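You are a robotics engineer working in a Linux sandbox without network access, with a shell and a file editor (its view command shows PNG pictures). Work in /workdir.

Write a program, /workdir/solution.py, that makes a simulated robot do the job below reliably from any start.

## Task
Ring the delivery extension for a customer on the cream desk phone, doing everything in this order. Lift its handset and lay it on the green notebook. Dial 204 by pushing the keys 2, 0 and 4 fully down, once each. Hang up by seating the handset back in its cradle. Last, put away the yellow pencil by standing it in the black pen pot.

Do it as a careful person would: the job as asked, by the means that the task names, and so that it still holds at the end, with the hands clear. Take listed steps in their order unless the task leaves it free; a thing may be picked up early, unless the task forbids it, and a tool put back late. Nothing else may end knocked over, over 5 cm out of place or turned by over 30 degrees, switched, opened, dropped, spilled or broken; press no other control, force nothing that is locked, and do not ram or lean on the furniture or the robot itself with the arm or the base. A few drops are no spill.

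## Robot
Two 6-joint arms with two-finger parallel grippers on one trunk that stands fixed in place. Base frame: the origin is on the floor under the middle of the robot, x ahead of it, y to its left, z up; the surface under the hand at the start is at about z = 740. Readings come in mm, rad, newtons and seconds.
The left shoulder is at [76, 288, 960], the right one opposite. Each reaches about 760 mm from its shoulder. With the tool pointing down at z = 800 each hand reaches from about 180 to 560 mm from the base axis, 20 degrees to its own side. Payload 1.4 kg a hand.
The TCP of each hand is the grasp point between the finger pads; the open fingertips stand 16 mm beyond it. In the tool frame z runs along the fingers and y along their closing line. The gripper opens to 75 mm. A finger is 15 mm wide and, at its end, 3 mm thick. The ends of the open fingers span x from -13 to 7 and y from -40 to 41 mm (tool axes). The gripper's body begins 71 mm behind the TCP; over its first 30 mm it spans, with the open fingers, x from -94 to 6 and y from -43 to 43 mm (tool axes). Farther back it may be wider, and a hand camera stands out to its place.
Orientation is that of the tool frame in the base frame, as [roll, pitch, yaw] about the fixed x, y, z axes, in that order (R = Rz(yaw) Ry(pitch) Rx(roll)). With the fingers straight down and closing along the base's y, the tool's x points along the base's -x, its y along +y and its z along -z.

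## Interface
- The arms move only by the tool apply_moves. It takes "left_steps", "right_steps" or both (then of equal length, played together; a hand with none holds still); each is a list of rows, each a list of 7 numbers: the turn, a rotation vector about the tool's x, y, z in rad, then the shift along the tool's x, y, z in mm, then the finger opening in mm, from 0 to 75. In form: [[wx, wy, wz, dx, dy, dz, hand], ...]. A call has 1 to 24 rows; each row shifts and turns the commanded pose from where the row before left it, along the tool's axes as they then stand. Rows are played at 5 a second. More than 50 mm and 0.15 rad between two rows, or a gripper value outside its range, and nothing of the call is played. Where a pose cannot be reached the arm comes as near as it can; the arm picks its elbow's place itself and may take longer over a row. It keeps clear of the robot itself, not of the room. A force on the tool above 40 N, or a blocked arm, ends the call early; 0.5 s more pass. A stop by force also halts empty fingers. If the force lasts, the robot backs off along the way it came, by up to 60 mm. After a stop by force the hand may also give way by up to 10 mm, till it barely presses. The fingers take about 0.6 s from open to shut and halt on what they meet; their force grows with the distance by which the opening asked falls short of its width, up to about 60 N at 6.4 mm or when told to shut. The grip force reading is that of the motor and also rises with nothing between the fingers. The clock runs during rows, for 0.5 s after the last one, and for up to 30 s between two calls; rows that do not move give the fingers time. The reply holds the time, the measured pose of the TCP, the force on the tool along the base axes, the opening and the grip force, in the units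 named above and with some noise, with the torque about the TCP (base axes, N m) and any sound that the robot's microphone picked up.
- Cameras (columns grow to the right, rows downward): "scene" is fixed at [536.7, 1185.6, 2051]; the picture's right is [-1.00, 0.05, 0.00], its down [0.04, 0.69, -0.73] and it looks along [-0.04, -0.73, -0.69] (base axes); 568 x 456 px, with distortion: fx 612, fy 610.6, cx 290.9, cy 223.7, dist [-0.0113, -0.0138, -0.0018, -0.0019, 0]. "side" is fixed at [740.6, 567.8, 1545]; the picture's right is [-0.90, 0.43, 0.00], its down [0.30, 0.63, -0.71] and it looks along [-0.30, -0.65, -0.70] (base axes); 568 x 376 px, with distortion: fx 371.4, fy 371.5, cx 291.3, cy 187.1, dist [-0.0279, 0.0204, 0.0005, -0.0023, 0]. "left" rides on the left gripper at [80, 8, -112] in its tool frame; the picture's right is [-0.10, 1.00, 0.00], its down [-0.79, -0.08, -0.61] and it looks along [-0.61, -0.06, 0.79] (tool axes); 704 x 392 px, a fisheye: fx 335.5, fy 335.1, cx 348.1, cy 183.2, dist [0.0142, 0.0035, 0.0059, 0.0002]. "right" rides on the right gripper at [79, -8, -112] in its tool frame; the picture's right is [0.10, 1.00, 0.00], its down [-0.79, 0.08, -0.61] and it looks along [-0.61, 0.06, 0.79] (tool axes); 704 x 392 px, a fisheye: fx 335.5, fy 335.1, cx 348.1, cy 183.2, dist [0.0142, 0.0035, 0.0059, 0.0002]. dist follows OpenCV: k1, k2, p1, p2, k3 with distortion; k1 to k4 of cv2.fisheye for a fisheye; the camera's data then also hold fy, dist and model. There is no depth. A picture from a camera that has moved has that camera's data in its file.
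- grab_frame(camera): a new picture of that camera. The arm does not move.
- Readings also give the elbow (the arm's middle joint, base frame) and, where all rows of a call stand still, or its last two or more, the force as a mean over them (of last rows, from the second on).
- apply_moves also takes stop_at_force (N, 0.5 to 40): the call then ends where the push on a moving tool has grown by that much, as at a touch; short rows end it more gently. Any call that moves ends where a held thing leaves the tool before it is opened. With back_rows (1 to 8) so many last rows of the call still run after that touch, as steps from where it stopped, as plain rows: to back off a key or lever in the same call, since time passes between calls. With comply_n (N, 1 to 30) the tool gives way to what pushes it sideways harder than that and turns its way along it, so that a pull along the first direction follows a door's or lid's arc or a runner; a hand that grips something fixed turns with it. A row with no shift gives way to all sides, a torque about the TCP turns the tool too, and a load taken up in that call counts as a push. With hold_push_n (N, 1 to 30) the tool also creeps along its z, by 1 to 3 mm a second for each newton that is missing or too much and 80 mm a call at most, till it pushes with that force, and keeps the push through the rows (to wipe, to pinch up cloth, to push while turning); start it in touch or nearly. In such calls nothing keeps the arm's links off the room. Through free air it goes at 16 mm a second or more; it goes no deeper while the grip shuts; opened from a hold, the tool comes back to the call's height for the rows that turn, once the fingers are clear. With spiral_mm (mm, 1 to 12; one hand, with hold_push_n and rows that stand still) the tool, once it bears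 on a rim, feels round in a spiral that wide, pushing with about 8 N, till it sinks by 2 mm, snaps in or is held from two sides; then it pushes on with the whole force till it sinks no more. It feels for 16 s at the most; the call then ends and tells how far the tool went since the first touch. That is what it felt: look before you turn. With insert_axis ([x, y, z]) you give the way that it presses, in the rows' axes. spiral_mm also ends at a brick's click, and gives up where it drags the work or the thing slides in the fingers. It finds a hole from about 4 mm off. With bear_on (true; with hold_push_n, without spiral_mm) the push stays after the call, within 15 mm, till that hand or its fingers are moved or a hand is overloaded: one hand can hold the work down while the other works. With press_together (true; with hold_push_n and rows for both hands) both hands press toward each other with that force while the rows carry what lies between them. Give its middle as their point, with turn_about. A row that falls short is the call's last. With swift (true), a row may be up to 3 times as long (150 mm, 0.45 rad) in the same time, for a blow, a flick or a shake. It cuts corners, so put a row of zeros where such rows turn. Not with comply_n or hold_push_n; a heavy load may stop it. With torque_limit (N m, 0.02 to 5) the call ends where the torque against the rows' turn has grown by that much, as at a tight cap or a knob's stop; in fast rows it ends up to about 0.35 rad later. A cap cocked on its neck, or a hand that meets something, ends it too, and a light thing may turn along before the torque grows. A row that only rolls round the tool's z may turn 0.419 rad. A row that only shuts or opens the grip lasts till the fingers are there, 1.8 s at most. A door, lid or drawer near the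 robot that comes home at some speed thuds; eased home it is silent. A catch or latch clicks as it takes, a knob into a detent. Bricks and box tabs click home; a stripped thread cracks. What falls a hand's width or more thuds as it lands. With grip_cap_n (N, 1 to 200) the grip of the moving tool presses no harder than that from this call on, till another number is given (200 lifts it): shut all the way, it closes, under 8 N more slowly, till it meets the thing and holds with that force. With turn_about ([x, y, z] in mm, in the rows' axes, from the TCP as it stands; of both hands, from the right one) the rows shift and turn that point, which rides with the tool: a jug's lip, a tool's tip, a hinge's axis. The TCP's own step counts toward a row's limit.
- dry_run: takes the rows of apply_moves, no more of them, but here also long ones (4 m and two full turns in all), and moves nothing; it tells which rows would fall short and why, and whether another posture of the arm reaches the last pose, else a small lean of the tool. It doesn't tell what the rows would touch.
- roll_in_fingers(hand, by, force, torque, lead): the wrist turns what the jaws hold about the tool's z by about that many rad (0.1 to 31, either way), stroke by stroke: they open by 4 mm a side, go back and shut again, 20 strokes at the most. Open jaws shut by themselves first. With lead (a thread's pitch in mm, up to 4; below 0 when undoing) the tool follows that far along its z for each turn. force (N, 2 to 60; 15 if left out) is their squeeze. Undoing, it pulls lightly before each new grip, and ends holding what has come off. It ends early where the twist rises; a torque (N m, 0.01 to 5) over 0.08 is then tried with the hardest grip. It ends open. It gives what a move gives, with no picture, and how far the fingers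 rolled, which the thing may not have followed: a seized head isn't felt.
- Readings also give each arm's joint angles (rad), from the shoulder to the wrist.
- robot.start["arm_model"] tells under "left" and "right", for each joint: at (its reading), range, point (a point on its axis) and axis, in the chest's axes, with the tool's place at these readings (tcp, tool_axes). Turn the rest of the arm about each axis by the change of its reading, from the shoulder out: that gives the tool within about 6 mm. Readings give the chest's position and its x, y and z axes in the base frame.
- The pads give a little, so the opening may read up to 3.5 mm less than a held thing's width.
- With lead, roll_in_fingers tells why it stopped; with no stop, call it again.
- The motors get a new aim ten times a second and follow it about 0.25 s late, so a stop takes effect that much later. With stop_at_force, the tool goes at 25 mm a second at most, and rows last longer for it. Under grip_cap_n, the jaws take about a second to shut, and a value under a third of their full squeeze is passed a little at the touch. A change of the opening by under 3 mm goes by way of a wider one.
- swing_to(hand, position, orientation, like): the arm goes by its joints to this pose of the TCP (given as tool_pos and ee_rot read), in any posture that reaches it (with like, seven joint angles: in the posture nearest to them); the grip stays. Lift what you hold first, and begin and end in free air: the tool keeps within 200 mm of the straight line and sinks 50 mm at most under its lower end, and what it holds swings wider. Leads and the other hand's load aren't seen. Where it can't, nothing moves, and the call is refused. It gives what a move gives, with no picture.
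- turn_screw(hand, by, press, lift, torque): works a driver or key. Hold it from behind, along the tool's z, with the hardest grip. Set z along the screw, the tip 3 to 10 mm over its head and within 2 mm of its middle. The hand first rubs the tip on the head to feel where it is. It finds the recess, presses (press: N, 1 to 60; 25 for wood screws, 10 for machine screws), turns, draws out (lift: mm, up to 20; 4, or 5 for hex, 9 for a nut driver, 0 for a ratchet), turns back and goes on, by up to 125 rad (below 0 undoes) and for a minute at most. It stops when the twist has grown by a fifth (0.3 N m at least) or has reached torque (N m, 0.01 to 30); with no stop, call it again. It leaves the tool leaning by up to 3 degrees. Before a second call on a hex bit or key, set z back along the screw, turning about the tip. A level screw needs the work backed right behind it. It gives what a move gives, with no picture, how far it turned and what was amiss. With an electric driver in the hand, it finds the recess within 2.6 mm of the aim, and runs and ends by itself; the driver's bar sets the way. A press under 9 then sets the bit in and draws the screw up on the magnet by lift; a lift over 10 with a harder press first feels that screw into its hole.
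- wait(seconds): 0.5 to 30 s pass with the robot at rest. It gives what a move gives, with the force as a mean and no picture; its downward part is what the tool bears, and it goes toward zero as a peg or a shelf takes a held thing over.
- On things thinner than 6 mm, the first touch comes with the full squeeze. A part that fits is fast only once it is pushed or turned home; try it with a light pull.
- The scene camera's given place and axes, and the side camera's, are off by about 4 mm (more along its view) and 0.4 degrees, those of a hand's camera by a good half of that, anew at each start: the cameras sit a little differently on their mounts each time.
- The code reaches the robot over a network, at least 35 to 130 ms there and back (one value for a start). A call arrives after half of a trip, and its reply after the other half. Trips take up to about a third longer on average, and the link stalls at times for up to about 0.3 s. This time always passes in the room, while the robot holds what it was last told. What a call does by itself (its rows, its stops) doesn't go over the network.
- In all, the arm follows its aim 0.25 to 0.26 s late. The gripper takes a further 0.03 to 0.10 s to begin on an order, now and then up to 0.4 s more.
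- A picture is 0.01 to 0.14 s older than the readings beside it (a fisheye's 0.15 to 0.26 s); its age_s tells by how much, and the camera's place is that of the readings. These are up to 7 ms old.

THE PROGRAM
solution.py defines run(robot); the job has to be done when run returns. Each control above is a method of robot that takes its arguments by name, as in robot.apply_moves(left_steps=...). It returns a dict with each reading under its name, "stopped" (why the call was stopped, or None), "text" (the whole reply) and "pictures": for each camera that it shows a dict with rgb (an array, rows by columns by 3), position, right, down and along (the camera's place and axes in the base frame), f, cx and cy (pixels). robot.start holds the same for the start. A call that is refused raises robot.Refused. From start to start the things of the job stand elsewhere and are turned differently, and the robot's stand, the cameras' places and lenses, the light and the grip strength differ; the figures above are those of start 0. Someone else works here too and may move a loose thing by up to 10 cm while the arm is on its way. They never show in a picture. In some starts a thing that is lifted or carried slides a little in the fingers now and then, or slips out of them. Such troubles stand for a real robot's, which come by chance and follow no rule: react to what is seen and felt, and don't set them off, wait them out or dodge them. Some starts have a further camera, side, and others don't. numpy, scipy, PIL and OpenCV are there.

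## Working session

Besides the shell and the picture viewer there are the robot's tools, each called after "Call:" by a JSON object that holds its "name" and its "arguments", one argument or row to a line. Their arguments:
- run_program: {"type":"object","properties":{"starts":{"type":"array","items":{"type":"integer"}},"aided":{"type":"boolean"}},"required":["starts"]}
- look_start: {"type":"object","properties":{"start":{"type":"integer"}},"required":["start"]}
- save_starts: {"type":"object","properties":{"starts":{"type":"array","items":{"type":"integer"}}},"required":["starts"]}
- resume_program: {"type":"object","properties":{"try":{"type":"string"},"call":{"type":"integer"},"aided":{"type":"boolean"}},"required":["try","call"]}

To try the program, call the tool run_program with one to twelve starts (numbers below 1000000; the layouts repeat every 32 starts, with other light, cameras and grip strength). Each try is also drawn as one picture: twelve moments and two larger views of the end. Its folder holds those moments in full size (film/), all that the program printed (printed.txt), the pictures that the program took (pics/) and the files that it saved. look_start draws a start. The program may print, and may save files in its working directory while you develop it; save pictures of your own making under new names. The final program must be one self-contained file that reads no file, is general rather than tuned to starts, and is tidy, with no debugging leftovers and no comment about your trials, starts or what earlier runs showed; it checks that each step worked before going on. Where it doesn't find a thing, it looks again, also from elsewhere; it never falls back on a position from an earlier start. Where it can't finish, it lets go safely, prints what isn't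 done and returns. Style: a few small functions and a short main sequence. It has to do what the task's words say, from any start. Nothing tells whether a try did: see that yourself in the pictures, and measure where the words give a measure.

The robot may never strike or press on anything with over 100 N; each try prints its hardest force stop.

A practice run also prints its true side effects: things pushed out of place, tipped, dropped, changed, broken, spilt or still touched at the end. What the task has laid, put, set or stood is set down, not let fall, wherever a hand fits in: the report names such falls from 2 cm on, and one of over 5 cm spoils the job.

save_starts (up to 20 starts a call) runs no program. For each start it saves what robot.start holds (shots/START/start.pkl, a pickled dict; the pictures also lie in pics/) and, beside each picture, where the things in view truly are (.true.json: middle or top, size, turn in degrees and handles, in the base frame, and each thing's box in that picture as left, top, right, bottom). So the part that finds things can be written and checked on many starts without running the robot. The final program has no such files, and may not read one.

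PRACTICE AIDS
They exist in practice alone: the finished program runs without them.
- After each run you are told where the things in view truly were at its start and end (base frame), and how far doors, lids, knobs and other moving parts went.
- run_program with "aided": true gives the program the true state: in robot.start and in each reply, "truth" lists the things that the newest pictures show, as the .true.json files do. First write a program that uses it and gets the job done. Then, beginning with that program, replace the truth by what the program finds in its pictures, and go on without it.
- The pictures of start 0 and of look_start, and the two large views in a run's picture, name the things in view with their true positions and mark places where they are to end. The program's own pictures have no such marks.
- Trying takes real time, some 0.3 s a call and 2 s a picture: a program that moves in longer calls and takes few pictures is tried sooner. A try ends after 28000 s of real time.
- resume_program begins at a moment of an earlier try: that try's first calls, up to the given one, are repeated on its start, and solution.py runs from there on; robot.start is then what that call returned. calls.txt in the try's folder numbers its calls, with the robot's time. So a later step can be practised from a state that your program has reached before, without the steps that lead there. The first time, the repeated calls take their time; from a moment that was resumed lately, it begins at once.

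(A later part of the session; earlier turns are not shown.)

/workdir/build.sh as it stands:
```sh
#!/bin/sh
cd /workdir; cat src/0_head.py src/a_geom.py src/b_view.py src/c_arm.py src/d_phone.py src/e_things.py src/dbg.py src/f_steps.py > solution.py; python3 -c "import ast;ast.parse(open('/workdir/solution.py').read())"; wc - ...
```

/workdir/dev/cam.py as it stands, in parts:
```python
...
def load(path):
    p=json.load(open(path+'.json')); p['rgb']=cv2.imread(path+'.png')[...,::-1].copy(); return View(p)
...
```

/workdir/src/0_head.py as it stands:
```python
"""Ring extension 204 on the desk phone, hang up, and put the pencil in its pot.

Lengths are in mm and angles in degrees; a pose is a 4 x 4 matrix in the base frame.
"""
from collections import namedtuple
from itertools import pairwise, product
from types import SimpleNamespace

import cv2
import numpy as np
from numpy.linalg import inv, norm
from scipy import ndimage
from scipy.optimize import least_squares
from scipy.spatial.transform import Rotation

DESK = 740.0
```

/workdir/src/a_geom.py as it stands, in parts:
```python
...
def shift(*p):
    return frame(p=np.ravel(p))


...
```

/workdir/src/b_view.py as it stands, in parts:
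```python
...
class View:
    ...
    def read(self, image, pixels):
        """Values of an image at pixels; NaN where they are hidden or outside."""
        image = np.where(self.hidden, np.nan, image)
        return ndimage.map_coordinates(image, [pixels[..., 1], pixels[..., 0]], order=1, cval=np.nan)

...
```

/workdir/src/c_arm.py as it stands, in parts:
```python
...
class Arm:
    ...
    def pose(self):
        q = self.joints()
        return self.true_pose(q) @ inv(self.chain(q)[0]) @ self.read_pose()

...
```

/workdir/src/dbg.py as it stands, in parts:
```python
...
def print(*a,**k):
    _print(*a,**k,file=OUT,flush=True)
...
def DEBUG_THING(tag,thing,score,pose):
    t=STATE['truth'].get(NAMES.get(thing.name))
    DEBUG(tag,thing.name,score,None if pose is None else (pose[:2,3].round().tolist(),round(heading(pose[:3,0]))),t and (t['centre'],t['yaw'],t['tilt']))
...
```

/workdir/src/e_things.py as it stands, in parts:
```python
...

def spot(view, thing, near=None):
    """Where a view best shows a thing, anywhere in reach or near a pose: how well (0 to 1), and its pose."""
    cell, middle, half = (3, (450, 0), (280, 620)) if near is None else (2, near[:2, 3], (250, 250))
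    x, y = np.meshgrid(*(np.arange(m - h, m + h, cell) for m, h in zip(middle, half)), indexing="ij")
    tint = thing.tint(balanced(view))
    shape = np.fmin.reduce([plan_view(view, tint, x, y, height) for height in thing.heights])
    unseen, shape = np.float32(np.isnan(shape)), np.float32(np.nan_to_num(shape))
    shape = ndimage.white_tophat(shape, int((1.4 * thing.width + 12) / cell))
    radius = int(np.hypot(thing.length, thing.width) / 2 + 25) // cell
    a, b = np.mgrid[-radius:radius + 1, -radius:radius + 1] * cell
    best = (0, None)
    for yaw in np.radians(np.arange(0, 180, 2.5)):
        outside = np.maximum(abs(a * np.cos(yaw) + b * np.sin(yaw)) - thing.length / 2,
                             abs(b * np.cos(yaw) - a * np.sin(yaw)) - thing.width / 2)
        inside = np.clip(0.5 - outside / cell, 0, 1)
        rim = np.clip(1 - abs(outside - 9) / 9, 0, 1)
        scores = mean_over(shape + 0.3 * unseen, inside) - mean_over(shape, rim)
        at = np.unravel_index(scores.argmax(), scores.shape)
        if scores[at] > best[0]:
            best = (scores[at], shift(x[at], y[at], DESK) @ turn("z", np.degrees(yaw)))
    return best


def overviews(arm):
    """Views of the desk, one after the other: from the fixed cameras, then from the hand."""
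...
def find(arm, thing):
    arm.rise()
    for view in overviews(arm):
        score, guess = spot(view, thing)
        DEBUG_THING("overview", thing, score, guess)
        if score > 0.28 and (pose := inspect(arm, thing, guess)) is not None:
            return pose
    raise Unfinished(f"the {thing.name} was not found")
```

```bash
cd /workdir && cat runs/009_start0/debug.txt | cut -c1-220
```

```text
[3] ===== lay_handset
[6] search phone 0.48 [667.7 -18.  754.8] 0.0
[9] track False 116 276
[9] track True 269 276
[9] left offs [ 0.  -0.2 -0.1 -4.1  1.1 -0.5] [-17.6  -3.3   2.5] phone [ 6.8 -4.4 -1.5] 0.6
[9] chose left [[0.4, 1.06, 1.12, -0.07, 1.92, 0.2]]
[11] overview green notebook 0.89 ([377.0, 166.0], 22) ([371.0, 176.0, 746.0], 111.0, 0)
[14] inspect green notebook 0.93 ([369.0, 176.0], 22) ([371.0, 176.0, 746.0], 111.0, 0)
[19] track False 74 213
[19] track True 238 241
[19] left offs [ 0.  -0.  -0.2 -3.9  0.7 -1.7] [-17.   -3.2   2.4] phone [9.  0.3 0.9] -0.2
[24] track False 234 237
[24] left offs [ 0.   0.  -0.2 -3.9  0.7 -1.6] [-16.9  -3.1   2.6] phone [8.6 1.2 0.7] -0.0
[28] track False 211 234
[28] left offs [ 0.   0.2 -0.2 -4.   0.7 -1.6] [-16.8  -3.1   3.4] phone [8.6 1.2 1.1] -0.1
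[28] at grasp [-1.3  0.1 -1.2]
[32] take 41.5
[34] held 41.5 est [690.   90.3 857.2] -0 50 handset ([681.0, 88.0, 856.0], -90.0, 50)
[35] lift [-0.   3.5 18. ] 41.5
[36] lift [16.5  0.9 70.3] 41.5
[38] held 41.5 est [646.   91.9 914.8] -0 49 handset ([638.0, 93.0, 914.0], -91.0, 50)
[42] hover green notebook 0.36 ([361.0, 174.0], 18) ([371.0, 176.0, 746.0], 111.0, 0)
[44] held 41.5 est [367.1 176.6 818.4] 7 0 handset ([363.0, 178.0, 822.0], -83.0, 5)
0.2 2.0 3.7 5.7 [50] touch True [-0.2 -0.9  9.7]
[53] held 41.5 est [368.  174.3 782.2] 6 -0 handset ([365.0, 177.0, 781.0], -84.0, 5)
[60] find handset ([366.0, 177.0, 772.0], -84.0, 0)
[61] ===== dial
[64] search phone 0.51 [665.1 -15.  869.8] 0.0
[67] track False 145 242
[67] track True 233 250
[67] right offs [-0.   0.2  0.2  4.6 -0.4  0.1] [19.7 -1.1 -2.8] phone [-0.2 -3.5  0.3] -2.0
[67] chose right [[0.48, 1.01, 1.26, -0.02, 1.97, 1.92]]
[73] track False 122 251
[73] track True 243 247
[73] right offs [-0.   0.2  0.2  4.9 -0.4 -1.7] [20.8 -0.  -1.6] phone [-2.5  6.  -0.1] 0.5
[76] track False 225 233
[76] right offs [ 0.   0.3  0.2  4.9 -0.4 -1.7] [20.7  0.  -1.6] phone [-2.2  4.9  0.3] 0.3
[79]  push 0.98 [-0.9  2.1  6.5] 5.2
[80]  push -1.54 [-0.7 -1.9  2.5] 5.15
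[81]  push 0.7 [-0.8  1.4  3.2] 5.99
[82]  push -0.77 [ 0.2 -0.2  0.2] 5.28
[83]  push -0.63 [-0.9 -1.7 -1.1] 5.04
[84]   ! 97.5 None ['heard: click']
[84]  push 0.24 [-0.4 -1.2 -1.8] 0.07
[85]  push 0.97 [ 0.1 -2.1 -2.5] 8.03
[86]  push 2.32 [-0.3 -1.3 -2.7] 1.91
[87]  push 3.46 [-0.  -1.8 -3. ] 7.26
[88]  back [ 0.2 -4.1  6.4]
[93] track False 227 235
[93] right offs [ 0.   0.4  0.1  4.9 -0.5 -1.8] [20.6  0.  -1.4] phone [-3.4  8.2  1.1] 0.6
[93] key 2 4 0.41
[99] track False 223 229
[99] right offs [ 0.   0.3  0.1  5.  -0.5 -1.9] [20.6  0.1 -2.3] phone [-3.5  8.3  0.9] 0.9
[103]  push -0.54 [-0.5  2.   5. ] 5.7
[104]  push -1.49 [ 0.6 -2.4  2.5] 1.23
[105]  push 0.28 [-0.   1.5  2.8] 5.39
[106]  push 0.4 [-0.   0.2  1.4] 2.61
[107]  push -0.13 [ 0.4 -1.2 -0.6] 5.15
[108]  push 0.06 [-0.3  1.2 -1.9] 8.99
[109]   ! 122.2 None ['heard: click']
[109]  push 0.14 [-0.9  1.7 -3.4] 5.85
[110]  push 1.4 [-0.8  1.5 -3.6] 5.21
[111]  push 2.08 [-0.4  1.6 -4.4] 8.67
[112]  push 3.35 [-0.4  1.5 -4.6] 10.85
[113]  back [ 1.9 -4.1  5.7]
[116] track False 222 231
[116] right offs [ 0.   0.3  0.   5.  -0.5 -1.9] [20.6  0.1 -2.8] phone [-4.1  9.4  0.6] 0.9
[116] key 0 4 0.57
[120] track False 186 191
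[120] right offs [ 0.   0.3  0.   5.1 -0.4 -1.9] [20.6  0.2 -2.9] phone [-3.3  8.  -0.3] 0.9
[126]  push -0.6 [ 2.4 -3.6  4.9] 2.73
[127]  push 1.68 [-0.1  0.4  5.7] 8.09
[128]  push 1.49 [-0.4  2.6  4. ] 4.14
[129]  push 2.31 [-0.4  2.4  3.3] 6.31
[130]  push 0.52 [-0.4 -0.8  0. ] 5.59
[131]  push 1.43 [-0.1 -1.4 -0.6] 9.84
[132]  push 1.1 [-0.2  0.  -2.4] 7.17
[133]   ! 145.5 None ['heard: click']
[133]  push 2.25 [-0.1  0.2 -2.7] 6.28
[134]  push 2.67 [-0.1  0.  -3.8] 10.96
[135]  push 4.1 [-0.1  0.1 -3.9] 10.46
[136]  push 5.48 [-0.2  0.3 -4. ] 7.67
[137]  back [ 1.1 -2.6  8.1]
[141] track False 190 195
[141] right offs [ 0.   0.3  0.   5.  -0.4 -2. ] [20.5  0.2 -2.7] phone [-3.4  8.7  0.6] 0.9
[141] key 4 4 0.65
[144] ===== hang_up
[148] find handset ([366.0, 177.0, 772.0], -84.0, 0)
[154] take 41.5
[156] held 41.5 est [368.6 174.  782.8] 6 -0 handset ([366.0, 177.0, 772.0], -84.0, 0)
[163] track False 167 168
[163] left offs [ 0.   0.2 -0.2 -4.   0.7 -1.6] [-16.7  -3.    3.6] phone [9.5 1.3 1. ] -0.2
[166] track False 182 187
[166] left offs [ 0.   0.2 -0.2 -4.   0.7 -1.7] [-16.8  -3.    3.7] phone [9.3 1.8 0.7] -0.2
[168] held 41.5 est [684.3  91.3 882.3] -0 50 handset ([687.0, 89.0, 871.0], -90.0, 50)
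[169]   ! 186.3 None ['heard: click']
4.9 [174] touch True [18.5 -1.5 14.9]
[176] held 41.5 est [690.7  89.3 880. ] -0 51 handset ([693.0, 87.0, 870.0], -90.0, 50)
0.7 1.0 1.4 1.8 2.5 3.1 1.9 3.6 4.0 2.9 4.2 5.1 [189] slide True [ 0.  -2.5 15.6]
[192] held 41.5 est [678.5  88.2 866. ] 0 52 handset ([681.0, 85.0, 856.0], -90.0, 50)
[197] track False 228 229
[197] left offs [ 0.   0.2 -0.2 -4.   0.7 -1.6] [-16.8  -3.    3.7] phone [ 7.  -1.3  0. ] -0.4
[197] display 0.98
[197] seated handset ([681.0, 85.0, 856.0], -90.0, 50)
[202] ===== stow_pencil
[203] overview pen pot 0.86 ([407.0, -266.0], 0) ([400.0, -248.0, 787.0], 180.0, 0)
[206] inspect pen pot 0.82 ([395.0, -248.0], 0) ([400.0, -248.0, 787.0], 180.0, 0)
[208] overview yellow pencil 0.38 ([329.0, 493.0], 0) ([350.0, -91.0, 743.0], -180.0, 90)
[209]   ! 230.0 None ['right hand out of reach, approached as far as the arm can: row 20 (row 20: the arm would meet the other arm; short by 22.0 mm and 0.087 rad)', 'the right forearm leant on something, up to 5 N']
[210]   ! 231.1 None ['the right forearm leant on something, up to 4 N']
[211] inspect yellow pencil 0.3 ([161.0, 247.0], 0) ([350.0, -91.0, 743.0], -180.0, 90)
[212] overview yellow pencil 0.74 ([347.0, -98.0], 90) ([350.0, -91.0, 743.0], -180.0, 90)
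[215] inspect yellow pencil 0.84 ([347.0, -96.0], 90) ([350.0, -91.0, 743.0], -180.0, 90)
[215] chose right [[0.17, -0.32, 3.0, -0.82, 1.59, 0.04]]
[215] pinch [-0.4  0.  -0.9] yaw 8.84 clear 98.23
[224] near yellow pencil 0.78 ([349.0, -94.0], 90) ([350.0, -91.0, 743.0], -180.0, 90)
[228] near yellow pencil 0.68 ([351.0, -94.0], 92) ([350.0, -91.0, 743.0], -180.0, 90)
-1.6 0.4 -2.6 -0.7 1.2 2.7 4.7 [236] touch True [0.3 0.3 2.8]
[240] take 6.1
[243] held 6.1 est [351.2 -94.1 778.5] 93 -0 pencil ([353.0, -91.0, 774.0], -179.0, 90)
[247] over pen pot 0.69 ([403.0, -250.0], 0) ([400.0, -248.0, 787.0], 180.0, 0)
[249] held 6.1 est [ 394.2 -259.7  968.8] 94 3 pencil ([393.0, -252.0, 967.0], -177.0, 93)
[254] held 6.1 est [ 403.6 -250.3  940.9] -176 90 pencil ([404.0, -250.0, 946.0], 97.0, 179)
[260] held 6.1 est [ 403.5 -250.3  940.7] -176 90 pencil ([404.0, -250.0, 946.0], 97.0, 179)
-1.5 -0.8 -0.9 -0.8 -0.6 -0.4 -0.9 -1.9 -2.5 -0.9 0.8 2.9 4.4 6.2 [277] touch True [ 413.9 -248.   738.7]
[280] held 6.1 est [ 422.8 -246.8  829.1] 7 78 pencil ([425.0, -248.0, 835.0], 97.0, 168)
[287] stowed pencil ([419.0, -239.0, 817.0], 95.0, 143)
```

View /workdir/runs/009_start0/film.png

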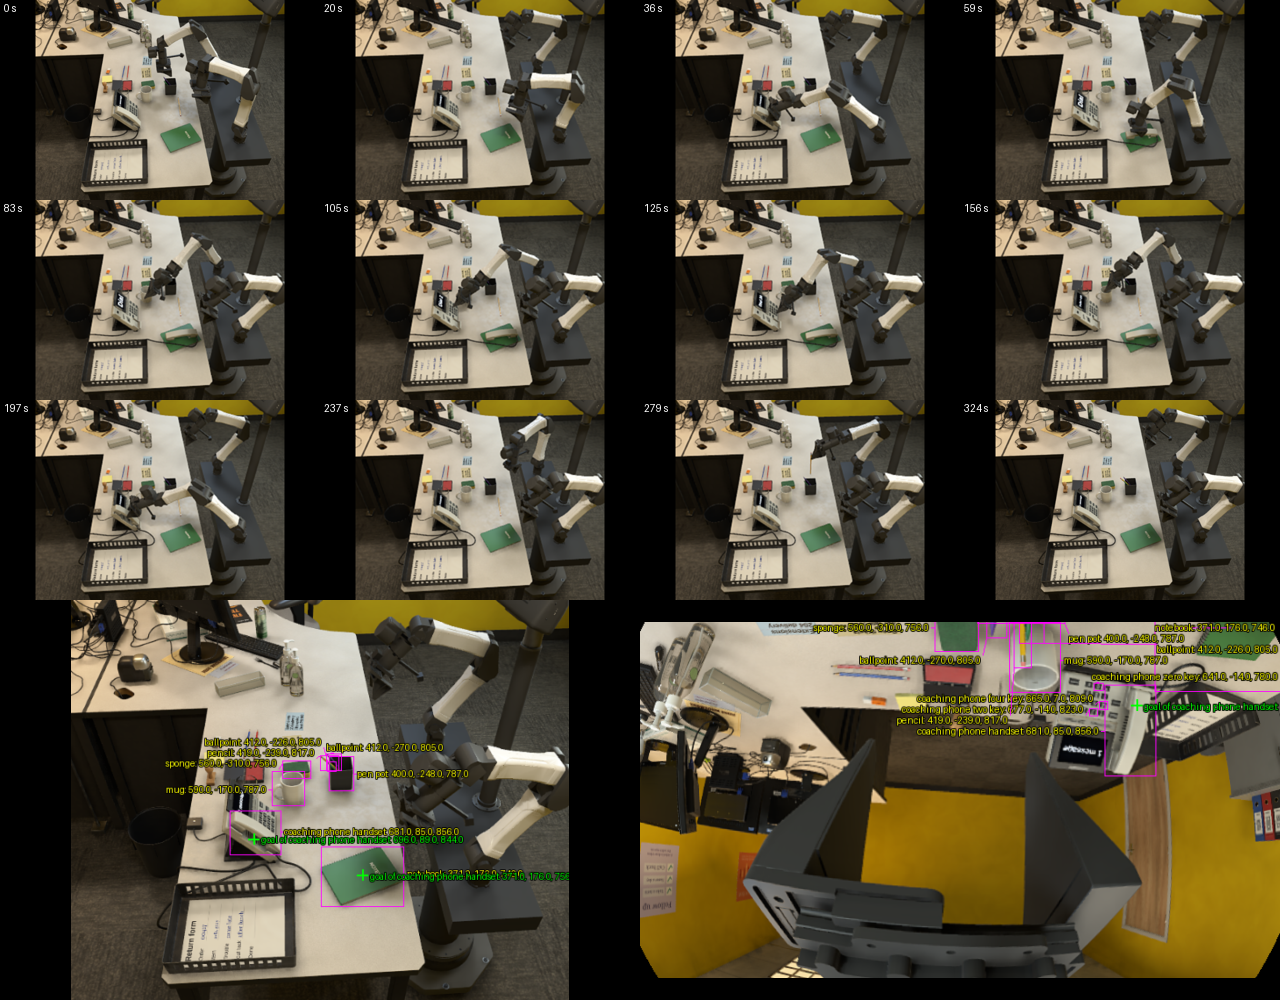

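```bash
cd /workdir && cat runs/009_start4/debug.txt | grep -v "track False" | cut -c1-200
```

```text
[2] ===== lay_handset
[5] search phone 0.44 [ 702.3 -129.9  770.9] -10.0
[8] track True 227 256
[8] left offs [-0.1  0.   0.   0.3 -3.1  0.9] [1.4 9.1 0.2] phone [-29.7 -32.1  -0.6] -3.9
[8] chose left [[0.62, 1.37, 0.69, -0.2, 2.15, 0.11]]
[10] overview green notebook 0.3 ([275.0, -542.0], 0) ([376.0, 58.0, 746.0], -109.0, 0)
[11]   ! 16.9 None ['left hand out of reach, approached as far as the arm can: row 12 (row 12: the arm would meet the other arm; short by 22.0 mm and 0.052 rad)']
[13] inspect green notebook 0.15 ([317.0, -698.0], 70) ([376.0, 58.0, 746.0], -109.0, 0)
[14] overview green notebook 0.91 ([380.0, 46.0], 162) ([376.0, 58.0, 746.0], -109.0, 0)
[17] inspect green notebook 0.95 ([358.0, 48.0], 158) ([376.0, 58.0, 746.0], -109.0, 0)
[23] track True 224 244
[23] left offs [-0.1  0.  -0.   0.  -2.3  4.8] [-0.   9.7 -0.9] phone [-5.  -2.2  0.3] -1.0
[26] left offs [-0.1  0.1 -0.   0.  -2.3  5. ] [-0.1  9.8 -0.9] phone [-4.7 -0.8  0.1] -0.9
[29] left offs [-0.1  0.1 -0.  -0.  -2.3  5.1] [-0.2  9.8 -0.9] phone [-4.8  0.5  0.4] -0.9
[36] left offs [-0.1  0.2  0.  -0.2 -2.3  5.1] [-0.4  9.8 -0. ] phone [-4.8  0.9  1.1] -0.9
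[36] at grasp [-1.5  0.5 -0.6]
[39] take 41.6
[41] held 41.6 est [727.8 -10.6 857. ] -1 50 handset ([731.0, -9.0, 856.0], -90.0, 50)
[42] lift [-0.2  1.6 17. ] 41.6
[43] lift [10.6  2.7 68.3] 41.6
[45] held 41.6 est [682.4  -7.2 909.2] -2 49 handset ([687.0, -4.0, 908.0], -90.0, 49)
[50] hover green notebook 0.34 ([362.0, 58.0], 162) ([376.0, 58.0, 746.0], -109.0, 0)
[52] held 41.6 est [357.8  48.7 817.3] -11 -0 handset ([360.0, 49.0, 814.0], -99.0, 1)
-1.4 0.1 -0.3 1.6 3.4 5.3 [59] touch True [0.8 0.2 5.3]
[62] held 41.6 est [359.4  48.2 778.5] -10 0 handset ([362.0, 49.0, 775.0], -99.0, 2)
[69] find handset ([363.0, 49.0, 772.0], -99.0, 0)
[70] ===== dial
[73] search phone 0.41 [ 728.2 -104.   835.3] -10.0
[76] track True 250 258
[76] right offs [ 0.   0.2  0.1  2.5  1.  -0.3] [10.8  2.9  0.6] phone [ 4.6 -7.7 -1.4] -2.2
[76] chose right [[0.25, 1.1, 1.12, 0.02, 1.78, 1.77]]
[83] track True 239 247
[83] right offs [ 0.   0.1  0.1  2.9  0.9 -1.9] [12.4  3.8  2.7] phone [ 2.7 -0.9 -0.4] -0.0
[86] right offs [ 0.   0.1  0.1  3.   0.9 -2. ] [12.7  3.8  2.9] phone [ 2.9 -1.8 -0.1] -0.1
[88]  push -0.43 [-0.7  0.1  5.1] 5.29
[89]  push 0.06 [-0.1  0.8  4.1] 4.75
[90]  push -0.11 [-0.3 -0.2  2.4] 5.29
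[91]   ! 109.0 None ['heard: click']
[91]  push 0.53 [-0.2 -0.   1.5] 8.07
[92]  push 1.3 [-0.3 -0.5  0.8] 9.07
[93]  push 2.21 [-0.1  0.2  0.2] 10.09
[94]  push 2.62 [-0.6  1.1 -0.9] 9.05
[95]  back [-0.1 -5.6  5.8]
[98] right offs [ 0.   0.2  0.1  3.   0.9 -2. ] [12.7  3.9  3.2] phone [3.2 1.6 1. ] 0.3
[98] key 2 4 0.39
[103] right offs [ 0.   0.2  0.1  2.9  0.9 -2.1] [12.6  3.9  3.3] phone [ 2.9  1.2 -0.2] 0.6
[106]  push -0.43 [ 0.1 -2.4  5.1] 6.93
[107]  push 0.26 [-0.   0.2  4.3] 5.19
[108]  push 0.02 [-0.4 -0.7  2.5] 5.26
[109]  push 0.19 [-0.5  0.3  1.2] 6.78
[110]   ! 127.1 None ['heard: click']
[110]  push 0.72 [-0.1  0.1  0.2] 6.49
[111]  push 1.85 [-0.5  0.3 -0.1] 8.32
[112]  push 2.6 [-0.3  1.  -0.9] 9.59
[113]  push 2.93 [-0.6  1.4 -2.1] 12.82
[114]  back [ 0.7 -5.8  6.1]
[120] right offs [ 0.   0.2  0.1  2.9  0.9 -2.1] [12.5  4.   3.4] phone [ 2.8  2.4 -0.3] 0.7
[120] key 0 4 0.53
[124] right offs [ 0.   0.2  0.1  2.9  0.9 -2.1] [12.5  4.   3.3] phone [ 3.1  2.2 -0.1] 0.6
[126]  push -0.74 [-1.9  2.2  4.8] 1.75
[127]  push 0.49 [-1.1  1.6  4.5] 3.09
[128]  push -0.56 [-1.2 -1.1  1.9] 6.04
[129]   ! 145.4 None ['heard: click']
[129]  push -0.33 [-0.6 -1.8  0.7] 6.68
[130]  push 0.33 [-0.9 -1.4 -0.2] 8.57
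[131]  push 1.71 [-1.  -1.6 -0.3] 9.11
[132]  push 1.34 [-1.7  0.2 -2.2] 9.85
[133]  back [-1.3 -6.9  4.9]
[136] right offs [ 0.   0.2  0.1  2.8  0.9 -2.2] [12.4  4.   3.7] phone [2.7 2.1 1.1] 0.5
[136] key 4 4 0.61
[139] ===== hang_up
[143] find handset ([363.0, 49.0, 772.0], -99.0, 0)
[148] take 41.6
[150] held 41.6 est [361.4  45.8 779.2] -11 1 handset ([363.0, 47.0, 772.0], -99.0, 0)
[159] left offs [-0.1  0.3  0.1 -0.3 -2.3  5.1] [-0.6  9.8  0.3] phone [-4.4  0.3  2. ] -0.8
[166] left offs [-0.1  0.4  0.1 -0.4 -2.3  5.1] [-0.8  9.8  1. ] phone [-3.8  1.8  1.9] -0.7
[168] held 41.6 est [725.9  -9.  881.1] -1 50 handset ([731.0, -9.0, 870.0], -90.0, 48)
[170]   ! 191.9 None ['heard: click']
0.4 2.1 3.8 5.6 [177] touch True [9.7 1.8 9.7]
[179] held 41.6 est [733.   -6.6 871.3] -1 51 handset ([739.0, -7.0, 862.0], -90.0, 49)
-0.3 -1.1 0.9 2.5 2.8 6.3 [186] slide True [ 4.2  0.4 13.4]
[189] held 41.6 est [727.1  -6.8 868.8] -1 52 handset ([733.0, -6.0, 859.0], -91.0, 50)
[190]   ! 210.4 None ['heard: click']
[198] left offs [-0.1  0.5  0.1 -0.5 -2.3  5.2] [-0.9  9.7  1.3] phone [-6.4 -1.9 -1. ] -1.0
[198] display 0.99
[198] seated handset ([737.0, -8.0, 856.0], -90.0, 50)
[203] ===== stow_pencil
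[204] overview pen pot 0.88 ([479.0, -293.0], 25) ([480.0, -290.0, 787.0], -154.0, 0)
[207] inspect pen pot 0.71 ([481.0, -293.0], 20) ([480.0, -290.0, 787.0], -154.0, 0)
[209] overview yellow pencil 0.72 ([398.0, -200.0], 90) ([400.0, -191.0, 743.0], 180.0, 90)
[212] inspect yellow pencil 0.87 ([398.0, -192.0], 90) ([400.0, -191.0, 743.0], 180.0, 90)
[212] chose right [[0.0, 0.12, 2.68, -0.9, 1.54, 0.03]]
[212] pinch [-0.4  0.  -0.9] yaw 0.95 clear 59.93
[217] near yellow pencil 0.78 ([398.0, -196.0], 90) ([400.0, -191.0, 743.0], 180.0, 90)
[220] near yellow pencil 0.69 ([400.0, -196.0], 90) ([400.0, -191.0, 743.0], 180.0, 90)
-0.9 -1.0 -0.4 0.4 2.1 3.9 5.6 [228] touch True [ 1.  -1.2  3.5]
[232] take 6.0
[235] held 6.0 est [ 403.5 -193.1  779.9] 90 0 pencil ([405.0, -190.0, 774.0], 179.0, 90)
[239] over pen pot 0.67 ([481.0, -291.0], 25) ([480.0, -290.0, 787.0], -154.0, 0)
[241] held 6.0 est [ 479.8 -305.1  966.9] 92 2 pencil ([479.0, -301.0, 962.0], -179.0, 91)
[246] held 6.0 est [ 481.4 -291.6  941.3] 114 90 pencil ([481.0, -291.0, 940.0], 92.0, 180)
[252] held 6.0 est [ 481.2 -291.5  940.7] 114 90 pencil ([481.0, -291.0, 940.0], 93.0, 180)
0.3 -0.1 0.2 -0.2 -0.1 -0.3 -0.5 0.2 1.8 3.6 5.3 [264] touch True [ 490.5 -291.4  743.7]
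[267] held 6.0 est [ 500.8 -291.6  835.6] 2 78 pencil ([501.0, -291.0, 835.0], 93.0, 169)
[273] stowed pencil ([502.0, -294.0, 817.0], 115.0, 142)
```

```bash
cd /workdir && python3 - <<'E'
import re
p='src/e_things.py'; s=open(p).read()
s=s.replace('''    for view in overviews(arm):
        score, guess = spot(view, thing)
        DEBUG_THING("overview", thing, score, guess)
        if score > 0.28 and''','''    for view in overviews(arm):
        score, guess = spot(view, thing, shift(450, 0.6 * arm.shoulder[1], DESK), (270, 400), 3)
        DEBUG_THING("overview", thing, score, guess)
        if score > 0.28 and''')
s=s.replace('''def spot(view, thing, near=None):
    """Where a view best shows a thing, anywhere in reach or near a pose: how well (0 to 1), and its pose."""
    cell, middle, half = (3, (450, 0), (280, 620)) if near is None else (2, near[:2, 3], (250, 250))
    x, y = np.meshgrid(*(np.arange(m - h, m + h, cell) for m, h in zip(middle, half)), indexing="ij")''','''def spot(view, thing, near, half=(250, 250), cell=2):
    """Where a view best shows a thing, in a field round a pose: how well (0 to 1), and its pose."""
    x, y = np.meshgrid(*(np.arange(m - h, m + h, cell) for m, h in zip(near[:2, 3], half)), indexing="ij")''')
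open(p,'w').write(s)
E
./build.sh; cat dev/lay.py; python3 - <<'E'
import json,glob
for i in range(32):
    t={x['name']:x for f in glob.glob(f'/workdir/shots/{i}/pics/*.true.json') for x in (lambda j: j if isinstance(j,list) else j.get('things',j))(json.load(open(f)))}
    print(i,*[(n[:8],[int(v) for v in t[n]['centre'][:2]],int(t[n].get('yaw',0))) for n in ('coaching phone handset','notebook','pencil','pen pot') if n in t])
E
```

```text
941 solution.py
import pickle, json, glob, numpy as np
def truth(i):
    T={}
    for f in glob.glob(f'/workdir/shots/{i}/pics/*.true.json'):
        for t in json.load(open(f))['things']:
            T.setdefault(t['name'],t)
    return T
def start(i): return pickle.load(open(f'/workdir/shots/{i}/start.pkl','rb'))
if __name__=='__main__':
  for i in range(40):
    T=truth(i); s=start(i)
    def g(n): 
        t=T.get(n); 
        return None if t is None else (t.get('centre',t.get('top')), t.get('yaw'), t.get('tilt'))
    print(i, list(s['pictures']), s['left_tool_pos'], s['right_tool_pos'], s['chest position'])
    for n in ['coaching phone handset','coaching phone cradle','coaching phone two key','coaching phone zero key','notebook','pencil','pen pot','mug']:
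        print('   ',n,g(n), T.get(n,{}).get('size'))
    print('    others', [n for n in T if 'phone' not in n])
0 ('coaching', [681, 89], -90) ('notebook', [371, 176], 111) ('pencil', [350, -91], -180) ('pen pot', [400, -248], 180)
1 ('coaching', [681, 39], -90) ('notebook', [388, 127], -70) ('pencil', [350, -141], 180) ('pen pot', [423, -236], -25)
2 ('coaching', [731, 39], -90) ('notebook', [435, 184], 103) ('pencil', [400, -141], 180) ('pen pot', [488, -244], -82)
3 ('coaching', [681, 139], -90) ('notebook', [349, 250], -88) ('pencil', [715, -445], 178) ('pen pot', [368, -202], -8)
4 ('coaching', [731, -11], -90) ('notebook', [376, 58], -109) ('pencil', [400, -191], 180) ('pen pot', [480, -290], -154)
5 ('coaching', [681, 89], -90) ('notebook', [390, 212], 179) ('pencil', [350, -91], 180) ('pen pot', [421, -159], 21)
6 ('coaching', [681, 39], -90) ('notebook', [417, 135], -152) ('pencil', [350, -141], -180) ('pen pot', [461, -262], 2)
7 ('coaching', [681, 89], -90) ('notebook', [401, 265], -159) ('pencil', [350, -91], -180) ('pen pot', [440, -220], -136)
8 ('coaching', [489, 474], -45) ('notebook', [388, 293], -44) ('pencil', [383, 112], -135) ('pen pot', [511, 81], 105)
9 ('coaching', [681, 139], -90) ('notebook', [402, 263], -145) ('pencil', [715, -445], 178) ('pen pot', [370, -199], 19)
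10 ('coaching', [681, 89], -90) ('notebook', [340, 216], 77) ('pencil', [350, -91], -180) ('pen pot', [440, -108], 18)
11 ('coaching', [681, 139], -90) ('notebook', [301, 202], 179) ('pencil', [715, -445], 178) ('pen pot', [398, -202], -146)
12 ('coaching', [731, 89], -90) ('notebook', [442, 162], -93) ('pencil', [400, -91], -180) ('pen pot', [475, -216], 90)
13 ('coaching', [681, 89], -90) ('notebook', [410, 156], -76) ('pencil', [350, -91], -180) ('pen pot', [434, -252], 109)
14 ('coaching', [731, 89], -90) ('notebook', [440, 145], -30) ('pencil', [400, -91], 180) ('pen pot', [489, -277], 4)
15 ('coaching', [731, -11], -90) ('notebook', [398, 103], 94) ('pencil', [400, -191], 180) ('pen pot', [475, -366], 31)
16 ('coaching', [681, 39], -90) ('notebook', [420, 137], -120) ('pencil', [350, -141], 180) ('pen pot', [455, -236], 105)
17 ('coaching', [681, -11], -90) ('notebook', [474, -28], -162) ('pencil', [350, -191], -180) ('pen pot', [422, -272], -57)
18 ('coaching', [681, 139], -90) ('notebook', [362, 312], -56) ('pencil', [715, -445], 178) ('pen pot', [398, -224], -70)
19 ('coaching', [731, 39], -90) ('notebook', [435, 177], -156) ('pencil', [400, -141], 180) ('pen pot', [454, -305], 75)
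20 ('coaching', [681, -11], -90) ('notebook', [342, 117], 88) ('pencil', [350, -191], -180) ('pen pot', [409, -359], -38)
21 ('coaching', [681, 89], -90) ('notebook', [395, 262], -129) ('pencil', [350, -91], 180) ('pen pot', [434, -232], 72)
22 ('coaching', [681, 89], -90) ('notebook', [425, 269], 89) ('pencil', [350, -91], 180) ('pen pot', [435, -219], 152)
23 ('coaching', [731, -11], -90) ('notebook', [466, 138], -102) ('pencil', [400, -191], 180) ('pen pot', [497, -278], 32)
24 ('coaching', [731, 39], -90) ('notebook', [376, 59], 81) ('pencil', [400, -141], 180) ('pen pot', [476, -320], 76)
25 ('coaching', [681, 39], -90) ('notebook', [355, 101], -139) ('pencil', [350, -141], 180) ('pen pot', [454, -229], 147)
26 ('coaching', [731, 39], -90) ('notebook', [476, 204], -33) ('pencil', [400, -141], 180) ('pen pot', [491, -153], -152)
27 ('coaching', [681, 39], -90) ('notebook', [415, 185], 169) ('pencil', [350, -141], 180) ('pen pot', [432, -211], -72)
28 ('coaching', [681, 89], -90) ('notebook', [414, 166], -64) ('pencil', [350, -91], -180) ('pen pot', [421, -197], 12)
29 ('coaching', [731, 89], -90) ('notebook', [458, 202], -137) ('pencil', [400, -91], 180) ('pen pot', [516, -204], -98)
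30 ('coaching', [731, -11], -90) ('notebook', [433, 161], -87) ('pencil', [400, -191], 180) ('pen pot', [481, -269], 84)
31 ('coaching', [681, 39], -90) ('notebook', [415, 222], -136) ('pencil', [350, -141], -180) ('pen pot', [432, -344], 90)
```

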